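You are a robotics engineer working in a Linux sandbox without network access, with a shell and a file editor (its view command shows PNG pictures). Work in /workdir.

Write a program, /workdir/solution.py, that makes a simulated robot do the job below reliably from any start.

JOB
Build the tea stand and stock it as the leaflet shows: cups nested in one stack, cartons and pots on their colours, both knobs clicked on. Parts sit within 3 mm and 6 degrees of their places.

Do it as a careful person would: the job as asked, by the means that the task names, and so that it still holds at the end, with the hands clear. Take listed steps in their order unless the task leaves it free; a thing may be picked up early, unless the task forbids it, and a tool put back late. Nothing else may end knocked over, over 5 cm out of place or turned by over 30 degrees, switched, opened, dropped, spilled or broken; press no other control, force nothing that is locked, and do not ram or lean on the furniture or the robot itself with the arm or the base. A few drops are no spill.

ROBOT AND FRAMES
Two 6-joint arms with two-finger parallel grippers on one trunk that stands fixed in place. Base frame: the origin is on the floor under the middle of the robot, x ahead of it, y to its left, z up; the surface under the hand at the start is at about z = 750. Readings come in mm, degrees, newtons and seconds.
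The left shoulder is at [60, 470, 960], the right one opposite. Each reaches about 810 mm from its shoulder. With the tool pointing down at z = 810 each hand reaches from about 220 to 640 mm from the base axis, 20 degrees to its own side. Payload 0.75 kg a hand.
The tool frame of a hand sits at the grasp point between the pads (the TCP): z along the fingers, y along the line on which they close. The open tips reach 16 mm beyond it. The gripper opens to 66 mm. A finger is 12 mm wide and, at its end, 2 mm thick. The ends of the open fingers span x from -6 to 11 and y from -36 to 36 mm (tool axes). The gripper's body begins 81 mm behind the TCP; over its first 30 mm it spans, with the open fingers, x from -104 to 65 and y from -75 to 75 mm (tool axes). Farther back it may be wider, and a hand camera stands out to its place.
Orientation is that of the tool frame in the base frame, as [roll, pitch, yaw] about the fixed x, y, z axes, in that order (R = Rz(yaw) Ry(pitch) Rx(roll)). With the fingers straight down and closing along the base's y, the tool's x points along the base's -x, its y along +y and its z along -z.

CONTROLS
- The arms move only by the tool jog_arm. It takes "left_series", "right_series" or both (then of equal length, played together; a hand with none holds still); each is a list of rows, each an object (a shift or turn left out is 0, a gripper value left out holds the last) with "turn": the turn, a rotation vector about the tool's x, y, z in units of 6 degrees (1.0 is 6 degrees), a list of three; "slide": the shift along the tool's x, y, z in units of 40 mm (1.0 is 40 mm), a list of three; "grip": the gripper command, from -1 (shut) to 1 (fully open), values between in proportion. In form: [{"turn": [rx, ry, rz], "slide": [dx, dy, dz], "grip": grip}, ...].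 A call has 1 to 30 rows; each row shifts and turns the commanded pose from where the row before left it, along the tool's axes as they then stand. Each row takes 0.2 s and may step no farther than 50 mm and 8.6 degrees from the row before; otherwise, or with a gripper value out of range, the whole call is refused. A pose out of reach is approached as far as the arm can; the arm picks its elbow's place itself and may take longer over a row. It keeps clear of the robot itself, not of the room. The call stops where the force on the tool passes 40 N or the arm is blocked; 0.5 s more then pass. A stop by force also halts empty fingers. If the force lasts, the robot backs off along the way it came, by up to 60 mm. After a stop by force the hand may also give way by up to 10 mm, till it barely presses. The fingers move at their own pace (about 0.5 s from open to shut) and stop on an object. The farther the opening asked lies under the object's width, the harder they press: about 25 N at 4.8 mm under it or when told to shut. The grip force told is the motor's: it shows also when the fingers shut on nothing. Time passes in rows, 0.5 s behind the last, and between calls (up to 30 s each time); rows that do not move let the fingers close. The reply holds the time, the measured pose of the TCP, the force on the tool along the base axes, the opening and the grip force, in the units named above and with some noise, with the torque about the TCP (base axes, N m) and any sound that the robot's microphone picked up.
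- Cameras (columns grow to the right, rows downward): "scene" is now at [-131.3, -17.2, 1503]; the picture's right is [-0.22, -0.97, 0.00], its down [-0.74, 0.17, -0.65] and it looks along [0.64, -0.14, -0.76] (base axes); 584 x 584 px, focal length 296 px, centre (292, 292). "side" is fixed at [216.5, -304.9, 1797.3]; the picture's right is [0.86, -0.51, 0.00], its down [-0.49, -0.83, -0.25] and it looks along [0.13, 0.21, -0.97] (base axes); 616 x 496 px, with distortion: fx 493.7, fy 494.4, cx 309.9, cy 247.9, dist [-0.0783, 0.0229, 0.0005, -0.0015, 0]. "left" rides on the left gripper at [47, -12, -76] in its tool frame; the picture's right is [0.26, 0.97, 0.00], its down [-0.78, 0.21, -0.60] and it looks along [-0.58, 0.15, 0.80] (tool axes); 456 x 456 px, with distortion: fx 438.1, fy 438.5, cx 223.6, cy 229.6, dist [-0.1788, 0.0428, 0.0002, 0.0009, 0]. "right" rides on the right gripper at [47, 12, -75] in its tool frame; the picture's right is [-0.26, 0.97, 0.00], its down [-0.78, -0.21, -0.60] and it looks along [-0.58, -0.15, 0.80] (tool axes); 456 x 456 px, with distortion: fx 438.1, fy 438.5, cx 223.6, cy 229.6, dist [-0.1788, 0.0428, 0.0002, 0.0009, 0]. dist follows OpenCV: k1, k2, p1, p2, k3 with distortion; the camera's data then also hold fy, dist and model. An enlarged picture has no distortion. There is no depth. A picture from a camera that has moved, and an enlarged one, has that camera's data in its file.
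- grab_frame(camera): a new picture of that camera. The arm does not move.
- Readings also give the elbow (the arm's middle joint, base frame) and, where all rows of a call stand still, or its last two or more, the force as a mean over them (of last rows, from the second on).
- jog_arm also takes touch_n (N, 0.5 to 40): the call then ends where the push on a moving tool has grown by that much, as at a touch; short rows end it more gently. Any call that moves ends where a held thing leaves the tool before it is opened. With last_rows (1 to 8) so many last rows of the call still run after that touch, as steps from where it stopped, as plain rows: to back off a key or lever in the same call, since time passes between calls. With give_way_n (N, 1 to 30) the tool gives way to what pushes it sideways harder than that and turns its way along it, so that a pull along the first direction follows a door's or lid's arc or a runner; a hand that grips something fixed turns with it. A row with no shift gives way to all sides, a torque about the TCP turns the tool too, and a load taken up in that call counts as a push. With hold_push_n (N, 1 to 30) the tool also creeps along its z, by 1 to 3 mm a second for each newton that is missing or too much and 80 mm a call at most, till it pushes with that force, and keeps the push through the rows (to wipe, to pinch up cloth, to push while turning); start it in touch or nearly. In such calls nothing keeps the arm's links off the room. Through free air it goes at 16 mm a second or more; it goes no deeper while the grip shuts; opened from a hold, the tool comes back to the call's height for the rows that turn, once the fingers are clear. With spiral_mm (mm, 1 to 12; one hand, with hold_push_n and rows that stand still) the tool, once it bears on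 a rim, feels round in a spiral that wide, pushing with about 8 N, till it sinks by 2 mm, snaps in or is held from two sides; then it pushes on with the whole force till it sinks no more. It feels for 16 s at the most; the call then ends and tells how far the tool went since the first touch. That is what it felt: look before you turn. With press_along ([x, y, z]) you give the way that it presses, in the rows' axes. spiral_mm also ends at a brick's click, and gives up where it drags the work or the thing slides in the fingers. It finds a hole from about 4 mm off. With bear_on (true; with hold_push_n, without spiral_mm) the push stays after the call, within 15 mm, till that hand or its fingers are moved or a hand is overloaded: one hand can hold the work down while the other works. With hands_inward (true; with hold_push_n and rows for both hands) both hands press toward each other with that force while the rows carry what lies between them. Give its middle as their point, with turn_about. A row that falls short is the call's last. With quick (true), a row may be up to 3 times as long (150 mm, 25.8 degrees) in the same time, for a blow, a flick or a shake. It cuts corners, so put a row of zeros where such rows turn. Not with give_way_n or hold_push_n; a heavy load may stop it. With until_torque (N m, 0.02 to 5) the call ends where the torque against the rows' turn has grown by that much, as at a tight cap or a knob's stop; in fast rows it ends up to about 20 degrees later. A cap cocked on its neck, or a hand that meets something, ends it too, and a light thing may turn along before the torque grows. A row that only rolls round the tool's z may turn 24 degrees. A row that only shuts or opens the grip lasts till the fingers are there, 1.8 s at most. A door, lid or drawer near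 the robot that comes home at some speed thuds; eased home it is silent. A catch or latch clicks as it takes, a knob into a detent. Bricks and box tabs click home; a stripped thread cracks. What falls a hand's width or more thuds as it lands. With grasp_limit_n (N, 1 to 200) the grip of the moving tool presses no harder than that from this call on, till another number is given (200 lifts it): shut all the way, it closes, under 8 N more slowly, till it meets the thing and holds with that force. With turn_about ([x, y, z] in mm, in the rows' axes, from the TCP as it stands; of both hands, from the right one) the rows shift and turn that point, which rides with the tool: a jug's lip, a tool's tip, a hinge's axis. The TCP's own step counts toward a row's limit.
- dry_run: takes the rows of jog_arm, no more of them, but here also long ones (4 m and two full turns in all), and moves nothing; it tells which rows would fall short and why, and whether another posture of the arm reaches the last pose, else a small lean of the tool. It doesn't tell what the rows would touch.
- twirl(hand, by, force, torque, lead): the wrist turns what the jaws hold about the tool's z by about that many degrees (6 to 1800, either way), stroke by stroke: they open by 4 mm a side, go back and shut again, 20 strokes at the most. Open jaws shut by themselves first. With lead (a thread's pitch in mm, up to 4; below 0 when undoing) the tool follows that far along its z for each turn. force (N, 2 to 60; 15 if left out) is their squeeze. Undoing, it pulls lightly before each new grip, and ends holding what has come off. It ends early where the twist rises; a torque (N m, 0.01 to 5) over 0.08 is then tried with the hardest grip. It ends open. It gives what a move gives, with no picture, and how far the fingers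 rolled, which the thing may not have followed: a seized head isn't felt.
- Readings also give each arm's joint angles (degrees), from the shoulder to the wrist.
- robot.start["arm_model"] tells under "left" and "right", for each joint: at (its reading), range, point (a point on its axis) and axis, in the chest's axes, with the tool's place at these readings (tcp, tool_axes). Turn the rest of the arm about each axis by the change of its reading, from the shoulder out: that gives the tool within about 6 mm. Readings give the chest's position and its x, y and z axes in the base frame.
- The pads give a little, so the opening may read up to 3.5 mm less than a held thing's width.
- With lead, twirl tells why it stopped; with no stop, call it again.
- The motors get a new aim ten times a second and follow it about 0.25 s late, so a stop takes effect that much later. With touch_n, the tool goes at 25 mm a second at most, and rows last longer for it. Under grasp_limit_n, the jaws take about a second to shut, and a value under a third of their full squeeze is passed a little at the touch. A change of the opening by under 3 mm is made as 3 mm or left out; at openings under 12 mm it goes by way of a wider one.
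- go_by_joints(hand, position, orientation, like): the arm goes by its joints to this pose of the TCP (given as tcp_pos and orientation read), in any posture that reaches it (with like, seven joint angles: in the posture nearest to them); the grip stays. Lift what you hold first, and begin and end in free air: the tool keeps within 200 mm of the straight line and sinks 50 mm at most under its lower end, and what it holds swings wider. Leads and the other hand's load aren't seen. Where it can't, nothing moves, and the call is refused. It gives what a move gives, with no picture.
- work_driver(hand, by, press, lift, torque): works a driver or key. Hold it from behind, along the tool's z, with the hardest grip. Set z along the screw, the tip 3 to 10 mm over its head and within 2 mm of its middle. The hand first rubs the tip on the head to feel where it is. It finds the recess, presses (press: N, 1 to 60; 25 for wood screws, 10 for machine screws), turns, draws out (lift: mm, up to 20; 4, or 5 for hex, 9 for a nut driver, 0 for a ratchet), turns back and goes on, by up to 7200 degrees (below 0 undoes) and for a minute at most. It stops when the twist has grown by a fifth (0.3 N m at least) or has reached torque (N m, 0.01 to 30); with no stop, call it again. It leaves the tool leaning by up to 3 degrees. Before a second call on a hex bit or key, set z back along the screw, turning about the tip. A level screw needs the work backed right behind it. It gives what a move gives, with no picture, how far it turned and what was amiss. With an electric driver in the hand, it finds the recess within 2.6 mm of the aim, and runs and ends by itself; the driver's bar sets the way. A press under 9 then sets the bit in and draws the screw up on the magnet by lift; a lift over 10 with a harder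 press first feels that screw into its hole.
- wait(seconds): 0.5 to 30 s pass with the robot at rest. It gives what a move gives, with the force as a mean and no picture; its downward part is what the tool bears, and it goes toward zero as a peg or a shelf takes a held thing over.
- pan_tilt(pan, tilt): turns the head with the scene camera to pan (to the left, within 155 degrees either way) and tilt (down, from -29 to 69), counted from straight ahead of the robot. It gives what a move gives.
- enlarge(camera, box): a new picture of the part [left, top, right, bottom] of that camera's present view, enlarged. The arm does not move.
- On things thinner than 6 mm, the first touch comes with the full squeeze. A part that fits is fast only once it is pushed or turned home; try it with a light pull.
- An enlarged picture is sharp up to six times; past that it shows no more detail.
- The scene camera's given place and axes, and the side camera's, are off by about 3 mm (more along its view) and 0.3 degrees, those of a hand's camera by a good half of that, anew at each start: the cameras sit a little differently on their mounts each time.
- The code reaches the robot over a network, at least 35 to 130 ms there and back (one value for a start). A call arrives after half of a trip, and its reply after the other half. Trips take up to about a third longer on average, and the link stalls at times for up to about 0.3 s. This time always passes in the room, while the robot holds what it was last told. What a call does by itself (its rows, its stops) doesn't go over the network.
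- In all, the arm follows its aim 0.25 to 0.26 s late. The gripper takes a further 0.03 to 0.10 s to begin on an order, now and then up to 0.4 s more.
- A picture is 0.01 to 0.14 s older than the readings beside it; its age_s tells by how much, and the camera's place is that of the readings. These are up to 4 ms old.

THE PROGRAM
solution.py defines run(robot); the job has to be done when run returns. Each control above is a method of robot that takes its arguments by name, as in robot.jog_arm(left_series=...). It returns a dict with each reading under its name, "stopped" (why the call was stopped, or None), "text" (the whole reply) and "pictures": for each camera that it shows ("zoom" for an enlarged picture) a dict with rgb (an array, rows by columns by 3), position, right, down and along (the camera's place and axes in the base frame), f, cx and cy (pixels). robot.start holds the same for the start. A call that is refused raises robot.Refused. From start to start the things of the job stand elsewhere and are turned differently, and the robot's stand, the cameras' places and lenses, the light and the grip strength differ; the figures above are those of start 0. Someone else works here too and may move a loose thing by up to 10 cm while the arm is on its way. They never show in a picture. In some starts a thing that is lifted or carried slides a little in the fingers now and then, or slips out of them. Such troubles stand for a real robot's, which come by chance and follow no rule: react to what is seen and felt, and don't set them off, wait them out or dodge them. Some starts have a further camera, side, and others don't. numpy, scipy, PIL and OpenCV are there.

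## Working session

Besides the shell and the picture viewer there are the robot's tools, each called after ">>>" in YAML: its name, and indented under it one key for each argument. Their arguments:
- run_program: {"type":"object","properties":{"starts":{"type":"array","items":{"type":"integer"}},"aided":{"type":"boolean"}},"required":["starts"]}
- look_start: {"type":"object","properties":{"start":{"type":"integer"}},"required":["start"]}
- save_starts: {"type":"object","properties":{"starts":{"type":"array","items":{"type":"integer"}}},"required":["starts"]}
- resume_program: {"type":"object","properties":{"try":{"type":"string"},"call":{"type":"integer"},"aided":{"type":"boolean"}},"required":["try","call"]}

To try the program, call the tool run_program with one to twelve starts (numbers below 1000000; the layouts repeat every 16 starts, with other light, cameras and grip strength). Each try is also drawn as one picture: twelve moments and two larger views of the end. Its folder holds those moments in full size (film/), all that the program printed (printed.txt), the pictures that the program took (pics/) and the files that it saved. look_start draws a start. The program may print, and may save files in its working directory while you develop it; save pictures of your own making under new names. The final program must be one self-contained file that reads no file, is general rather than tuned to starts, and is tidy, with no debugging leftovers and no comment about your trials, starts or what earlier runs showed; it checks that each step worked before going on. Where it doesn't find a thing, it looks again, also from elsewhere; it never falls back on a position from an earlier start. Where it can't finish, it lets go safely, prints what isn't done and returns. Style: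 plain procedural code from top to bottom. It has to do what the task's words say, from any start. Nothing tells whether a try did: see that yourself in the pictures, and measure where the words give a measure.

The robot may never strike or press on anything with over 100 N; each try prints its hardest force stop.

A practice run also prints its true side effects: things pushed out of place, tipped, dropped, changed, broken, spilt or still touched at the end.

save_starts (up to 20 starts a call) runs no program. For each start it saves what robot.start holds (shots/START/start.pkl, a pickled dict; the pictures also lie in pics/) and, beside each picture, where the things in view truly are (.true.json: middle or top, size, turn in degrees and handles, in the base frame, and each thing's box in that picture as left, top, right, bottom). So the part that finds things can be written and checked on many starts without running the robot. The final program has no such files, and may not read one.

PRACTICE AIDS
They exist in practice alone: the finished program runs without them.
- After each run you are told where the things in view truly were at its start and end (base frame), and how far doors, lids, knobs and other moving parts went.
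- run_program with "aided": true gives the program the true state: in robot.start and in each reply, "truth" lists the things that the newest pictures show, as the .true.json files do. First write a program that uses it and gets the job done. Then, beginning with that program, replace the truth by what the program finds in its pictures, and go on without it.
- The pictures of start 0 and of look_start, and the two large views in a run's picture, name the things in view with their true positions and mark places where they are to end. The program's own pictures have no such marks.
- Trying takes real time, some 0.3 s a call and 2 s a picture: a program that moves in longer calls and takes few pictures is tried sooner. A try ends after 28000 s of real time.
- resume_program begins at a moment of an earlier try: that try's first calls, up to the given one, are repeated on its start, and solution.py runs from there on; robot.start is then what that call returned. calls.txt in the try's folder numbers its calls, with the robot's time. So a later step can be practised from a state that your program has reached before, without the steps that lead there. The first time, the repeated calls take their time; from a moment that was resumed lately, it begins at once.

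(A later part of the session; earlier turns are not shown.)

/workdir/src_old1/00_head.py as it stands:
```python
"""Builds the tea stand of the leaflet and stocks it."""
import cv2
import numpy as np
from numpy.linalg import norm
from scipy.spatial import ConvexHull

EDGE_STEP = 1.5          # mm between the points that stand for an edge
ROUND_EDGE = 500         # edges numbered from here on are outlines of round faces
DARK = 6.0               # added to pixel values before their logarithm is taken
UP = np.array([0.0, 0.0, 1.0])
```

```bash
cd /workdir && ls && ls src runs && wc -l src/*.py && cat src/00_head.py src/10_geometry.py
```

```text
dev.py
mont.py
pics
runs
shots
solution.py
src
src_old1
start0
tmp
runs:
002_start0
003_start0
004_start0
005_start0
005_start14
005_start3
005_start9
006_start12
007_start0
007_start21
008_start0
009_start0
010_start0
011_start0
012_start0
012_start22
013_start0
014_start0
014_start22

src:
00_head.py
10_geometry.py
20_parts.py
30_vision.py
40_arm.py
50_look.py
base0.py
e1.py
e2.py
e3.py
e4.py
   23 src/00_head.py
  215 src/10_geometry.py
  113 src/20_parts.py
  312 src/30_vision.py
  133 src/40_arm.py
  208 src/50_look.py
   58 src/base0.py
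   40 src/e1.py
   47 src/e2.py
   29 src/e3.py
   15 src/e4.py
 1193 total
"""Builds the tea stand of the leaflet and stocks it."""
import itertools

import cv2
import numpy as np
from numpy.linalg import norm
from scipy.spatial import ConvexHull

EDGE_STEP = 1.5          # mm between the points that stand for an edge
ROUND_EDGE = 500         # edges numbered from here on are outlines of round faces
DARK = 6.0               # added to pixel values before their logarithm is taken
UP = np.array([0.0, 0.0, 1.0])
SAG = 3.0                # mm that the tool hangs below its aim
TOOL_PLAY = np.array([0.35, 0.35, 0.35, 0.1, 0.1, 0.1])       # what the arm's model leaves unexplained
LOW_JOINTS = np.array([-160, -85, 19, -165, 14, -166])
HIGH_JOINTS = np.array([160, 78, 150, 165, 120, 166])

STATE = {"covariance": np.zeros((0, 0))}     # also the robot, its last reply and the scene camera
FRAMES = []                                  # every pose that is estimated
ARMS = {}
THINGS = {}


# ---------------------------------------------------------------- poses (4 x 4 matrices; mm and degrees)

def pose(position=(0, 0, 0), rotation=None):
    T = np.eye(4)
    T[:3, 3] = position
    if rotation is not None:
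        T[:3, :3] = rotation
    return T


def turn(vector):
    """Rotation matrix of a rotation vector."""
    return cv2.Rodrigues(np.radians(np.asarray(vector, float)))[0]


def turn_vector(R):
    sine = np.array([R[2, 1] - R[1, 2], R[0, 2] - R[2, 0], R[1, 0] - R[0, 1]]) / 2
    size, cosine = norm(sine), (np.trace(R) - 1) / 2
    if size < 1e-4:
        return np.degrees(sine if cosine > 0 else cv2.Rodrigues(np.ascontiguousarray(R))[0].ravel())
    return np.degrees(sine / size * np.arctan2(size, cosine))


def step(change):
    """Pose of six numbers: a shift and a rotation vector."""
    return pose(change[:3], turn(change[3:]))


def difference(A, B):
    """The six numbers that lead from pose A to pose B, in A's axes."""
    D = inverse(A) @ B
    return np.r_[D[:3, 3], turn_vector(D[:3, :3])]


def inverse(T):
    return pose(-T[:3, :3].T @ T[:3, 3], T[:3, :3].T)


def apply(T, points):
    return np.asarray(points, float) @ T[:3, :3].T + T[:3, 3]


def flat(x, y, z, yaw=0.0):
    return pose((x, y, z), turn((0, 0, yaw)))


def shifted(T, by):
    return pose(T[:3, 3] + by, T[:3, :3])


def unit(v):
    v = np.asarray(v, float)
    return v / np.maximum(norm(v, axis=-1, keepdims=True), 1e-12)


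def yaw_of(T):
    return np.degrees(np.arctan2(T[1, 0], T[0, 0]))


def tilt_of(T):
    return np.degrees(np.arccos(np.clip(T[2, 2], -1, 1)))


def nearest_rotation(axes):
    u, _, v = np.linalg.svd(np.array(axes, float).T)
    return u @ v


def tool_pose(position, along, x_toward):
    z = unit(along)
    x = unit(np.asarray(x_toward, float) - z * np.dot(x_toward, z))
    return pose(position, np.c_[x, np.cross(z, x), z])


# ---------------------------------------------------------------- convex solids, from which all shapes are made

def hull(corners, colour=None, lines=(), holes=()):
    """A convex solid. One without a colour only hides what is behind it."""
    corners = np.asarray(corners, float)
    planes = np.unique(np.round(ConvexHull(corners).equations, 5), axis=0)
    return dict(normals=planes[:, :3], offsets=-planes[:, 3], cone=None, corners=corners,
                colour=colour, lines=list(lines), rings=[], holes=list(holes))


def prism(outline, y0, y1, colour=None, holes=()):
    """A convex outline in x and z, drawn out along y."""
    front, back = ([(x, y, z) for x, z in outline] for y in (y0, y1))
    lines = list(zip(front, back)) + [(side[i - 1], side[i]) for side in (front, back) for i in range(len(side))]
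    return hull(front + back, colour, lines, holes)


def block(x, y, z, colour=None, holes=()):
    return prism([(x[0], z[0]), (x[1], z[0]), (x[1], z[1]), (x[0], z[1])], y[0], y[1], colour, holes)


def drum(x, y, z, radii, colour=None, holes=()):
    """An upright cylinder or cone, with one radius for each of its two heights."""
    slope = (radii[1] - radii[0]) / (z[1] - z[0])
    corners = [(x + r * np.cos(a), y + r * np.sin(a), h) for r, h in zip(radii, z) for a in np.arange(12) * np.pi / 6]
    return dict(normals=np.array([[0, 0, -1.0], [0, 0, 1.0]]), offsets=np.array([-z[0], z[1]], float),
                cone=(x, y, radii[0] - slope * z[0], slope), corners=np.array(corners), colour=colour,
                lines=[], rings=[(x, y, h, r) for h, r in zip(z, radii)], holes=list(holes))


def shape(solids):
    """Several solids as one body, with points along all their edges."""
    points, tangents, edges = [np.zeros((0, 3))], [np.zeros((0, 3))], [np.zeros(0, int)]
    for piece in [p for s in solids for p in [s] + s["holes"] if p["colour"] is not None]:
        for a, b in piece["lines"]:
            span = np.subtract(b, a)
            count = int(norm(span) / EDGE_STEP)
            if count > 1:
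                points.append(a + np.outer((np.arange(count) + 0.5) / count, span))
                tangents.append(np.tile(unit(span), (count, 1)))
                edges.append(np.full(count, len(edges)))
        for x, y, z, r in piece["rings"]:
            a = np.linspace(0, 2 * np.pi, 4 * int(np.pi * r / EDGE_STEP / 2), endpoint=False)
            points.append(np.c_[x + r * np.cos(a), y + r * np.sin(a), z + 0 * a])
            tangents.append(np.c_[-np.sin(a), np.cos(a), 0 * a])
            edges.append(np.full(len(a), len(edges)))
    corners = np.vstack([s["corners"] for s in solids])
    low, high = corners.min(0), corners.max(0)
    return dict(solids=solids, points=np.vstack(points), tangents=np.vstack(tangents), edges=np.concatenate(edges),
                cage=np.vstack([cage_of(s) for s in solids]), corners=corners, low=low, high=high,
                middle=(low + high) / 2, radius=norm(high - low) / 2 + 2)


def cage_of(solid):
    """Points along all edges of a solid, by which it is tested against others."""
    corners = solid["corners"]
    if solid["cone"]:
        pairs = [(i, i + 12) for i in range(12)] + [(k + i, k + (i + 1) % 12) for i in range(12) for k in (0, 12)]
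    else:
        touching = abs(corners @ solid["normals"].T - solid["offsets"]) < 0.02
        pairs = np.argwhere(np.triu(touching.astype(int) @ touching.T, 1) >= 2)
    points = [np.linspace(corners[i], corners[j], 2 + min(40, int(norm(corners[i] - corners[j]) / 7)))[1:-1] for i, j in pairs]
    return np.vstack([corners] + points)


def crossing(solid, origin, rays):
    """Where rays enter and leave a convex solid, and by which faces (-1: the round one)."""
    rate = solid["normals"] @ rays.T
    rate[rate == 0] = 1e-12
    t = (solid["offsets"] - solid["normals"] @ origin)[:, None] / rate
    entering, leaving = np.where(rate < 0, t, -np.inf), np.where(rate > 0, t, np.inf)
    face_in, face_out = entering.argmax(0), leaving.argmin(0)
    t_in, t_out = entering.max(0), leaving.min(0)
    if solid["cone"]:
        x, y, radius, slope = solid["cone"]
        start = np.array([origin[0] - x, origin[1] - y, radius + slope * origin[2]])
        way, sign = rays * (1, 1, slope), np.array([1, 1, -1])
        a, b, c = way ** 2 @ sign + 1e-12, way @ (start * sign), start ** 2 @ sign
        root = np.sqrt(np.maximum(b * b - a * c, 0))
        first, second = (-b - root) / a, (-b + root) / a
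        first = np.where((a < 0) & (way[:, 2] < 0), -np.inf, np.where(b * b < a * c, np.inf, first))
        second = np.where((a < 0) & (way[:, 2] > 0), np.inf, second)
        face_in, face_out = np.where(first > t_in, -1, face_in), np.where(second < t_out, -1, face_out)
        t_in, t_out = np.maximum(t_in, first), np.minimum(t_out, second)
    return t_in, t_out, face_in, face_out


def face_normals(solid, faces, points):
    normals = solid["normals"][faces]
    if solid["cone"]:
        x, y, _, slope = solid["cone"]
        around = unit(np.c_[unit(points[:, :2] - (x, y)), np.full(len(points), -slope)])
        normals = np.where(faces[:, None] < 0, around, normals)
    return normals


def cast(bodies, origin, rays):
    """Distance, body and expected log colour that each unit ray meets. Bodies are (shape, pose) pairs."""
    depth, owner = np.full(len(rays), 1e5), np.full(len(rays), -1)
    colour = np.full((len(rays), 3), np.nan)
    for index, (body, T) in enumerate(bodies):
        centre = apply(T, body["middle"]) - origin
        near = np.flatnonzero(centre @ centre - (rays @ centre) ** 2 < body["radius"] ** 2)
        if not len(near):
            continue
        start, ways = (origin - T[:3, 3]) @ T[:3, :3], rays[near] @ T[:3, :3]
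        for solid in body["solids"]:
            t, t_out, face, _ = crossing(solid, start, ways)
            hit = np.flatnonzero((t < t_out) & (t > 0) & (t < depth[near]))
            if not len(hit):
                continue
            t, t_out, way = t[hit], t_out[hit], ways[hit]
            normal = face_normals(solid, face[hit], start + t[:, None] * way)
            paint = np.tile(np.array(solid["colour"] or (np.nan,) * 3, float), (len(hit), 1))
            for hole in solid["holes"]:
                h_in, h_out, _, h_face = crossing(hole, start, way)
                inside = np.flatnonzero((h_in < t + 0.02) & (t < h_out))
                if len(inside):
                    t[inside] = h_out[inside]
                    normal[inside] = -face_normals(hole, h_face[inside], start + t[inside, None] * way[inside])
                    paint[inside] = hole["colour"] or np.nan
            seen = (t < t_out - 0.02) & (t < depth[near[hit]])
            where = near[hit[seen]]
            depth[where], owner[where] = t[seen], index
            colour[where] = np.log(paint[seen] * (0.62 + 0.38 * normal[seen] @ T[2, :3])[:, None] + DARK)
    return depth, owner, colour


def distance_to(body, T, points):
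    """How far the points are from a body, at least; below zero inside. Holes count as filled."""
    local = (points - T[:3, 3]) @ T[:3, :3]
    best = np.full(len(points), np.inf)
    for solid in body["solids"]:
        beyond = (solid["normals"] @ local.T - solid["offsets"][:, None]).max(0)
        if solid["cone"]:
            x, y, radius, slope = solid["cone"]
            beyond = np.maximum(beyond, np.hypot(local[:, 0] - x, local[:, 1] - y) - radius - slope * local[:, 2])
        best = np.minimum(best, beyond)
    return best
```

```bash
cd /workdir && cat src/20_parts.py src/30_vision.py
```

```text
# ---------------------------------------------------------------- the kit (origin at the foot, x along the long side)

WALNUT, BIRCH, TEAL, OAK = (118, 76, 52), (165, 135, 90), (42, 88, 94), (130, 118, 82)
GROOVE, RECESS, CUP_BROWN, FINGER_GREY = (52, 30, 18), (84, 54, 38), (100, 60, 38), (24, 24, 25)
PAINT = {"green": (48, 125, 66), "red": (150, 44, 42), "yellow": (185, 145, 28),
         "white": (180, 180, 180), "black": (36, 36, 42)}
TRAY_Z, TABLE_Z = 755.0, 750.0
DECK, GROOVE_DEPTH, RECESS_DEPTH = 26.0, 8.0, 8.0
WALL_Y, DIVIDER_X, PANEL_X, CUP_X = 42.0, 45.0, 135.0, -90.0
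POCKET_X = {"green": -27.0, "red": 0.0, "yellow": 27.0, "white": 69.6, "black": 110.6}


def base_shape():
    floor = DECK - RECESS_DEPTH
    holes = [block((-150.5, 150.5), (y - 3.25, y + 3.25), (DECK - GROOVE_DEPTH, DECK), GROOVE) for y in (-WALL_Y, WALL_Y)]
    holes.append(drum(CUP_X, 0, (floor, DECK), (24.75, 24.75), RECESS))
    marks = []
    for colour, x in POCKET_X.items():
        if colour in ("white", "black"):
            holes.append(drum(x, 0, (floor, DECK), (17.75, 17.75), RECESS))
        else:
            holes.append(block((x - 11.75, x + 11.75), (-28.75, 28.75), (floor, DECK), RECESS))
        radius = 12 if colour in ("white", "black") else 9
        marks.append(drum(x, 0, (floor, floor + 0.3), (radius, radius), PAINT[colour]))
    return shape([block((-160, 160), (-60, 60), (12, DECK), WALNUT, holes), block((-158, 158), (-56, 56), (0, 12))] + marks)


def wall_shape():
    ends = [-150] + [x + side * 3.3 for x in (-PANEL_X, -DIVIDER_X, DIVIDER_X, PANEL_X) for side in (-1, 1)] + [150]
    teeth = [prism([(a, 36), (b, 36), (b, 54), (b - 2, 56), (a + 2, 56), (a, 54)], -3, 3, BIRCH)
             for a, b in zip(ends[::2], ends[1::2])]
    return shape([block((-150, 150), (-3, 3), (0, 36), BIRCH)] + teeth)


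def cross_plate(half_outline, more=()):
    """A plate with two slots from below, which straddle the long walls."""
    outline = half_outline + [(-x, z) for x, z in half_outline[::-1]]
    ends = [-58, -WALL_Y - 3.3, -WALL_Y + 3.3, WALL_Y - 3.3, WALL_Y + 3.3, 58]
    legs = [prism([(a + 1.5, 0), (b - 1.5, 0), (b, 1.5), (b, 24.5), (a, 24.5), (a, 1.5)], -3, 3, BIRCH)
            for a, b in zip(ends[::2], ends[1::2])]
    return shape([prism([(-58, 24.5), (58, 24.5)] + outline, -3, 3, BIRCH)] + legs + list(more))


def tray_shape():
    """The tray with its holders, the table and the leaflet, seen from where the base lies when it is delivered."""
    solids = [block((-368, 368), (-185, 125), (-5, 0), TEAL), block((-650, 650), (-215, 520), (-30, -5), OAK)]
    solids += [block((x - 8, x + 8), (y - 8.5, y + 8.5), (0, 10)) for x in (-110, 110) for y in (-93, -146)]
    solids += [block((x - 9.5, x + 9.5), (21, 81), (0, 12)) for x in (205, 245, 285, 325)]
    solids += [block((x - 4, x + 4), (88, 118), (0, 16)) for x in (-90, 90)]
    solids += [block((x - 4, x + 4), (-190, 130), (-5, 5)) for x in (-368, 368)]
    solids += [block((-372, 372), (y - 4, y + 4), (-5, 5)) for y in (-186, 126)]
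    solids.append(hull([(x, y, z) for x in (-245, 195) for y, z in ((195, -5), (400, -5), (335, 265))]))
    for solid in solids:
        solid["lines"] = []
    return shape(solids)


SHAPES = {
    "base": base_shape(),
    "wall": wall_shape(),
    "tray": tray_shape(),
    "divider": cross_plate([(58, 60), (52, 66)]),
    "panel": cross_plate([(58, 60), (20, 131), (14, 135)], [drum(0, 0, (135, 157), (3, 3), WALNUT)]),
    "rail": shape([block((-155, 155), (-12, 12), (0, 10), WALNUT,
                         [drum(x, 0, (0, 10), (4, 4), GROOVE) for x in (-PANEL_X, PANEL_X)])]),
    "cup": shape([drum(0, 0, (0, 60), (22.5, 29.6), CUP_BROWN, [drum(0, 0, (4, 60), (22.5, 28.9))]),
                  drum(0, 0, (60, 61.8), (30.7, 30.7), (200, 200, 200), [drum(0, 0, (60, 61.8), (28.9, 28.9))])]),
    "knob": shape([drum(0, 0, (0, 15.5), (9.9, 9.9), PAINT["red"]), drum(0, 0, (15.5, 20), (9.9, 7), PAINT["red"])]),
}
for name in ("green", "red", "yellow"):
    SHAPES[name] = shape([block((-28, 28), (-11, 11), (0, 78), PAINT[name])])
for name in ("white", "black"):
    SHAPES[name] = shape([drum(0, 0, (0, 70), (17, 17), PAINT[name], [drum(0, 0, (3, 70), (15.3, 15.3))]),
                          drum(0, 0, (70, 100), (13.5, 16))])
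for name, body in SHAPES.items():
    body["round"] = name in ("cup", "knob", "white", "black")
    body["height"] = 70 if name in ("white", "black") else None
    body["colours"] = [solid["colour"] for solid in body["solids"] if solid["colour"]]

# Each part by name, with its kind and, if it comes in a holder, its place on the tray.
PARTS = [("base", "base", None), ("near wall", "wall", flat(0, -145.7, 0)), ("far wall", "wall", flat(0, -92.8, 0)),
         ("first divider", "divider", flat(205.5, 51.1, 0, 90)), ("second divider", "divider", flat(245.5, 51.1, 0, 90)),
         ("first panel", "panel", flat(285.5, 51.1, 0, 90)), ("second panel", "panel", flat(325.5, 51.1, 0, 90)),
         ("rail", "rail", flat(0, 103, 16))]
PARTS += [(colour + " carton", colour, None) for colour in ("green", "red", "yellow")]
PARTS += [("cup %d" % number, "cup", None) for number in range(1, 6)]
PARTS += [(colour + " pot", colour, None) for colour in ("white", "black")]
PARTS += [("knob %d" % number, "knob", None) for number in (1, 2)]


def finger_shape(side):
    """A finger, from its inner face at the tip. Only the edges that the hand's camera sees are marked."""
    def section(z, x, y):
        return [(a, side * b, z) for a in x for b in y]

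    tip, waist = section(15.27, (-1.67, 8.08), (0, 2.5)), section(-20.7, (-14.47, 15.42), (3.53, 17.68))
    lines = [(tip[0], waist[0]), (tip[3], waist[3]), (tip[0], tip[2])]
    return shape([hull(tip + waist, FINGER_GREY, lines),
                  hull(waist + section(-60, (-28, 29), (5, 30)) + section(-75, (-20, 20), (5, 28)))])


def palm_shape(side):
    """The gripper behind its fingers, with the cameras on it and the wrist."""
    rail = [(x, y, z) for z in (-72, -103) for sx in (-1, 1) for sy in (-1, 1) for x, y in ((33 * sx, 45 * sy), (20 * sx, 76 * sy))]
    return shape([hull(rail), block((33, 68), sorted((-side * 2, -side * 22)), (-100, -74)),
                  block((-107, -33), (-26, 26), (-140, -92)), block((-33, 33), (-33, 33), (-225, -103))])


FINGER_SHAPES = [finger_shape(side) for side in (1, -1)]
FOREARM = shape([block((-25, 25), (-48, 48), (-70, 22)), block((-26, 26), (-30, 30), (-320, -70))])
UPPER_ARM = shape([block((-70, 35), (-55, 55), (-40, 330))])


# ---------------------------------------------------------------- cameras

def project(picture, X):
    """Pixels of points that are given in the camera's axes."""
    x, y = X[:, 0] / X[:, 2], X[:, 1] / X[:, 2]
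    if "dist" in picture:
        k1, k2, p1, p2, k3 = picture["dist"]
        r2 = np.minimum(x * x + y * y, 1.5)
        gain = 1 + r2 * (k1 + r2 * (k2 + r2 * k3))
        x, y = x * gain + 2 * p1 * x * y + p2 * (r2 + 2 * x * x), y * gain + p1 * (r2 + 2 * y * y) + 2 * p2 * x * y
    return np.c_[picture["f"] * x + picture["cx"], picture.get("fy", picture["f"]) * y + picture["cy"]]


def sight(picture, pixels):
    """Unit rays through pixels, in the camera's axes."""
    focal = np.array([picture["f"], picture.get("fy", picture["f"])])
    rays = np.c_[(pixels - (picture["cx"], picture["cy"])) / focal, np.ones(len(pixels))]
    for _ in range(6 if "dist" in picture else 0):
        rays[:, :2] += (pixels - project(picture, rays)) / focal
    return unit(rays)


def stated_pose(picture):
    return pose(picture["position"], nearest_rotation([picture["right"], picture["down"], picture["along"]]))


def in_picture(picture, pixels, border=0):
    height, width = picture["rgb"].shape[:2]
    return np.all((pixels > border) & (pixels < (width - border, height - border)), axis=-1)


def read_pixels(image, pixels):
    where = np.ascontiguousarray(pixels - 0.5, np.float32)
    return cv2.remap(image, where, None, cv2.INTER_LINEAR, borderMode=cv2.BORDER_REPLICATE)


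# ---------------------------------------------------------------- what is believed about poses
# A frame is a dict with a pose "T", given in the frame that it rides "on" or in the world. All estimated frames
# share one covariance, in which each has a slot of six numbers. A thing is a frame with a "shape".

def frame(T, on=None, sigmas=None, **more):
    f = dict(T=np.array(T, float), on=on, slot=None, **more)
    if sigmas is not None:
        size = len(STATE["covariance"])
        STATE["covariance"] = np.pad(STATE["covariance"], (0, 6))
        f.update(slot=np.arange(size, size + 6), gear=np.eye(6), total=np.zeros(6))
        FRAMES.append(f)
        loosen(f, sigmas)
    return f


def loosen(f, sigmas, keep=1.0):
    """Adds doubt to a frame's pose, keeping the given share of its former error."""
    covariance, slot = STATE["covariance"], f["slot"]
    covariance[slot] *= keep
    covariance[:, slot] *= keep
    covariance[slot, slot] += np.square(sigmas)


def put(f, T, on, sigmas):
    """Starts a frame anew at a pose in the world."""
    f.update(T=inverse(where(on)) @ T, on=on)
    loosen(f, sigmas, keep=0)


def where(f):
    return np.eye(4) if f is None else where(f["on"]) @ f["T"]


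def carriers(f):
    """The estimated frames whose poses move this one, by their slots."""
    found = {} if f["on"] is None else carriers(f["on"])
    return found if f["slot"] is None else {**found, f["slot"][0]: f}


def nudge(change):
    for f in FRAMES:
        f["T"] = f["T"] @ step(f["gear"] @ change[f["slot"]])
        f["total"] = f["total"] + change[f["slot"]]


def remember():
    return STATE["covariance"].copy(), [dict(f) for f in FRAMES]


def restore(memory):
    STATE["covariance"] = memory[0].copy()
    for f, saved in zip(FRAMES, memory[1]):
        f.update(saved)


def motion(f, against, P):
    """How points of a frame move against another, in world axes, with the slots that matter."""
    mine, others = carriers(f), carriers(against)
    slots, columns = [], []
    for key in sorted(set(mine) ^ set(others)):
        carrier, sign = (mine[key], 1) if key in mine else (others[key], -1)
        F = where(carrier)
        spin = np.radians(np.cross(F[:3, :3].T[None], (P - F[:3, 3])[:, None])).transpose(0, 2, 1)
        columns.append(sign * np.concatenate([np.broadcast_to(F[:3, :3], spin.shape), spin], axis=2) @ carrier["gear"])
        slots.append(carrier["slot"])
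    return np.concatenate(columns, axis=2), np.concatenate(slots)


def doubt_of(thing, against):
    """The standard error of a thing's corners against another frame."""
    J, slots = motion(thing, against, apply(where(thing), [thing["shape"]["low"], thing["shape"]["high"]]))
    return np.sqrt(np.einsum("nij,jk,nik->", J, STATE["covariance"][np.ix_(slots, slots)], J) / 2)


# ---------------------------------------------------------------- fitting shapes to the edges in pictures
# A view is a picture with the "frame" of its camera. A group holds the edge points of one thing in one view.

def outline_points(body, eye):
    """Edge points of a body, with the lines along which its round faces turn away from the eye."""
    points, tangents, edges = [body["points"]], [body["tangents"]], [body["edges"]]
    for solid in body["solids"]:
        if solid["cone"] and solid["colour"] is not None:
            x, y, radius, slope = solid["cone"]
            z = np.arange(-solid["offsets"][0] + 1, solid["offsets"][1] - 0.9, EDGE_STEP)
            cosine = (radius + slope * eye[2]) / max(np.hypot(eye[0] - x, eye[1] - y), 1e-6)
            for side in (-1, 1) if abs(cosine) < 0.95 and len(z) else ():
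                a = np.arctan2(eye[1] - y, eye[0] - x) + side * np.arccos(cosine)
                points.append(np.c_[x + (radius + slope * z) * np.cos(a), y + (radius + slope * z) * np.sin(a), z])
                tangents.append(np.tile(unit([slope * np.cos(a), slope * np.sin(a), 1]), (len(z), 1)))
                edges.append(np.full(len(z), ROUND_EDGE + len(edges)))
    return np.vstack(points), np.vstack(tangents), np.concatenate(edges)


def expected_edges(view, things, bodies, spacing=5.0):
    """For each thing, the edge points that this view should show, and the change of colour across each."""
    C = where(view["frame"])
    found = []
    for thing in things:
        M = inverse(C) @ where(thing)
        points, tangents, edges = outline_points(thing["shape"], inverse(M)[:3, 3])
        X = apply(M, points)
        X[:, 2] = np.maximum(X[:, 2], 1e-3)
        pixels = project(view, X)
        along = project(view, X + 0.1 * tangents @ M[:3, :3].T) - pixels
        pitch = norm(along, axis=1) * 10 * EDGE_STEP
        run = np.floor(np.cumsum(np.minimum(pitch / spacing, 1)))
        keep = in_picture(view, pixels, 5) & (X[:, 2] > 15) & (np.diff(run, prepend=0) > 0)
        keep &= pitch > 0.25 * EDGE_STEP * view["f"] / X[:, 2]
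        if keep.any():
            found.append(dict(view=view, thing=thing, points=points[keep], edges=edges[keep], pixels=pixels[keep],
                              across=unit(along[keep])[:, ::-1] * (1, -1), range=norm(X[keep], axis=1)))
    if not found:
        return []
    pixels, across, reach, edges = (np.concatenate([g[key] for g in found]) for key in ("pixels", "across", "range", "edges"))
    aside = np.maximum(0.4, 0.15 * view["f"] / reach)[:, None] * across
    probes = np.vstack([pixels + k * aside + k * (2.2 * across if abs(k) > 1 else 0) / 2 for k in (-1, 1, -2, 2)])
    depth, owner, colour = cast([(b["shape"], where(b)) for b in bodies], C[:3, 3], sight(view, probes) @ C[:3, :3].T)
    depth, owner, colour = depth.reshape(4, -1), owner.reshape(4, -1), colour.reshape(4, -1, 3)
    index = np.concatenate([np.full(len(g["points"]), [b is g["thing"] for b in bodies].index(True)) for g in found])
    slack = 1.0 + 3 * norm(aside, axis=1) * reach / view["f"]
    slack = np.where(edges >= ROUND_EDGE, slack + 6, slack)
    real = ((owner[:2] == index) & (abs(depth[:2] - reach) < slack)).any(0) & (depth[:2] > reach - slack - 5).all(0)
    change = colour[1] - colour[0]
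    with np.errstate(invalid="ignore"):
        size = norm(change, axis=1)
        real &= (size > 0.25) & (norm(colour[2] - colour[0], axis=1) + norm(colour[3] - colour[1], axis=1) < 0.6 * size)
    start = 0
    for group in found:
        part = slice(start, start + len(group["points"]))
        start = part.stop
        group["change"] = change[part]
        for key in ("points", "edges", "pixels", "across", "range", "change"):
            group[key] = group[key][real[part]]
    return [g for g in found if len(g["points"])]


def locate(group):
    """Sets the pixels of a group's points, and returns how they move with the numbers in its slots."""
    view = group["view"]
    C = where(view["frame"])
    P = apply(where(group["thing"]), group["points"])
    X = (P - C[:3, 3]) @ C[:3, :3]
    group["pixels"] = project(view, X)
    slope = np.stack([project(view, X + 0.01 * axis) - group["pixels"] for axis in C[:3, :3]], axis=2) * 100
    J, group["slots"] = motion(group["thing"], view["frame"], P)
    return slope @ J


def side_by_side(groups, blocks):
    """One matrix of the groups' blocks, with a column for each slot that any of them has."""
    slots = np.unique(np.concatenate([g["slots"] for g in groups]))
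    rows = [np.zeros(block.shape[:-1] + slots.shape) for block in blocks]
    for row, group, block in zip(rows, groups, blocks):
        row[..., np.searchsorted(slots, group["slots"])] = block
    return np.concatenate(rows), slots


def edge_strength(group, pixels, reach, width=1.0):
    """The picture's change of colour of the expected kind, at whole steps of width pixels across each edge point."""
    view, across = group["view"], group["across"]
    if width not in view.setdefault("smooth", {}):
        view["smooth"][width] = cv2.GaussianBlur(view["rgb"].astype(np.float32), (0, 0), 0.7 * width)
    line = pixels[:, None] + width * np.arange(-reach - 1, reach + 2)[None, :, None] * across[:, None]
    along = (across[:, ::-1] * (1, -1))[:, None]
    profile = sum(read_pixels(view["smooth"][width], line + k * along) for k in (-1.5, 0, 1.5)) / 3
    weights = unit(group["change"]) / (profile.mean(1) + DARK)
    return np.einsum("nsc,nc->ns", profile[:, 2:] - profile[:, :-2], weights) / 2


def find_edges(group, pixels, reach, doubt):
    """For each edge point, how far across it the picture's edge lies, and how clear that edge is (0 to 1)."""
    strength = edge_strength(group, pixels, reach + 1)
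    middle, offsets = strength[:, 1:-1], np.arange(-reach, reach + 1)
    peak = (middle >= strength[:, :-2]) & (middle > strength[:, 2:])
    clear = np.clip(middle / (0.03 + 0.08 * norm(group["change"], axis=1))[:, None], 0, 1.5) * peak
    best = (clear * np.exp(-0.5 * (offsets / doubt) ** 2)).argmax(1)
    rows = np.arange(len(best))
    before, at, after = (strength[rows, best + k] for k in range(3))
    fine = np.clip((before - after) / np.minimum(2 * (before - 2 * at + after), -1e-9), -0.5, 0.5)
    return offsets[best] + fine, np.clip((clear[rows, best] - 0.3) / 0.6, 0, 1)


def refine(groups, prior, drift, schedule):
    """Robust least squares on the edges. The drift is the change since the prior. Returns the new covariance."""
    for doubt in schedule:
        blocks, weights, scales = [], [], []
        for group in groups:
            blocks.append(np.einsum("ni,nij->nj", group["across"], locate(group)))
            miss, clear = find_edges(group, group["pixels"], int(2 * doubt + 1), doubt)
            blur = np.hypot(0.3, group["thing"].get("play", 0.1) * group["view"]["f"] / group["range"])
            crowd = np.bincount(group["edges"])[group["edges"]]
            group.update(miss=miss, good=(clear > 0.3) & (abs(miss) < 0.5 + 2 * blur))
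            weights.append(clear / blur ** 2 / (1 + crowd / 5))
            scales.append(np.hypot(0.5 * doubt, blur))
        J, slots = side_by_side(groups, blocks)
        miss, weight, scale = (np.concatenate(a) for a in ([g["miss"] for g in groups], weights, scales))
        stiffness = np.linalg.inv(prior[np.ix_(slots, slots)])
        change = np.zeros(len(slots))
        for _ in range(4):
            w = weight / (1 + ((miss - J @ change) / scale) ** 2) ** 2
            H = (J.T * w) @ J + stiffness
            change = np.linalg.solve(H, J.T @ (w * miss) - stiffness @ drift[slots])
        gain = prior[:, slots] @ stiffness
        total = gain @ (drift[slots] + change)
        nudge(total - drift)
        drift[:] = total
    covariance = prior - gain @ (prior[slots] - np.linalg.solve(H, gain.T))
    return (covariance + covariance.T) / 2


def search(groups, covariance, drift, rounds=4, count=480):
    """Moves the frames to where the edges agree best, among poses drawn from the covariance, if these differ much."""
    some = slice(None, None, max(1, sum(len(g["points"]) for g in groups) // 260))
    J, slots = side_by_side(groups, [locate(g)[some] for g in groups])
    root = np.linalg.cholesky(covariance[np.ix_(slots, slots)] + 1e-9 * np.eye(len(slots)))
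    J = J @ root
    sizes, axes = np.linalg.eigh(np.einsum("nij,nik->jk", J, J) / len(J))
    sizes, axes = np.sqrt(np.maximum(sizes[-6:], 1e-9)), axes[:, -6:]
    if norm(sizes) < 1.5:
        return False
    J = np.split(J @ axes, np.cumsum([len(g["points"][some]) for g in groups])[:-1])
    random = np.random.default_rng(0)
    leaders, jitter = np.zeros((1, 6)), np.ones(6)
    for width in np.geomspace(np.clip(norm(sizes) / 4, 1.5, 7), 1.2, rounds):
        trials = np.repeat(leaders, count // len(leaders), axis=0)
        trials = np.vstack([leaders, trials + random.normal(size=trials.shape) * jitter])
        score = -0.004 * sum(len(slope) for slope in J) * (trials ** 2).sum(1)
        for group, slope in zip(groups, J):
            moved = group["pixels"][some] + np.einsum("nij,hj->hni", slope, trials)
            gradient = read_pixels(gradients(group["view"], width), moved)
            wanted = (group["across"][some, :, None] * unit(group["change"][some])[:, None]).reshape(-1, 6)
            wanted = wanted / (0.08 + 0.15 * norm(group["change"][some], axis=1, keepdims=True))
            score += np.tanh(np.einsum("hnc,nc->hn", gradient, wanted.astype(np.float32))).sum(1)
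        leaders = trials[np.argsort(-score)[:8]]
        jitter = np.minimum(0.6, 0.6 * width / sizes)
    change = covariance[:, slots] @ np.linalg.solve(root.T, axes @ leaders[0])
    nudge(change)
    drift += change
    return True


def gradients(view, width):
    width = round(width * 2) / 2
    if width not in view.setdefault("gradients", {}):
        smooth = cv2.GaussianBlur(np.log(view["rgb"].astype(np.float32) + DARK), (0, 0), width)
        view["gradients"][width] = np.dstack([cv2.Sobel(smooth, -1, *d, scale=width / 8) for d in ((1, 0), (0, 1))])
    return view["gradients"][width]


def fit(views, things, bodies):
    """Corrects all frames so that the things' edges lie on the pictures' edges. Well known things come first."""
    prior = covariance = STATE["covariance"]
    drift = np.zeros(len(prior))
    groups = [g for view in views for g in expected_edges(view, things, bodies)]
    steady = [t for t in things if t["slot"] is not None and doubt_of(t, THINGS["tray"]) < 2.5]
    steady += [t for t in things if t is THINGS["tray"]]
    stages = [[g for g in groups if g["view"] is view and any(g["thing"] is t for t in steady)] for view in views]
    stages += [[g for g in groups if g["thing"] is thing] for thing in things if not any(thing is t for t in steady)]
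    done = []
    for stage in stages:
        done += stage
        if stage and (search(stage, covariance, drift) or len(done) == len(stage)):
            covariance = refine(done, prior, drift, (2.5, 1.5))
    groups = [g for view in views for g in expected_edges(view, things, bodies)]
    if groups:
        STATE["covariance"] = refine(groups, prior, drift, (2.0, 1.3, 1.0, 0.8))
    return groups


def agreement(groups, thing=None, view=None):
    """The share of expected edge points that were found, and their number."""
    good = [g["good"] for g in groups if (thing is None or g["thing"] is thing) and (view is None or g["view"] is view)]
    good = np.concatenate(good + [np.zeros(0, bool)])
    return good.sum() / max(len(good), 1), int(good.sum())
```

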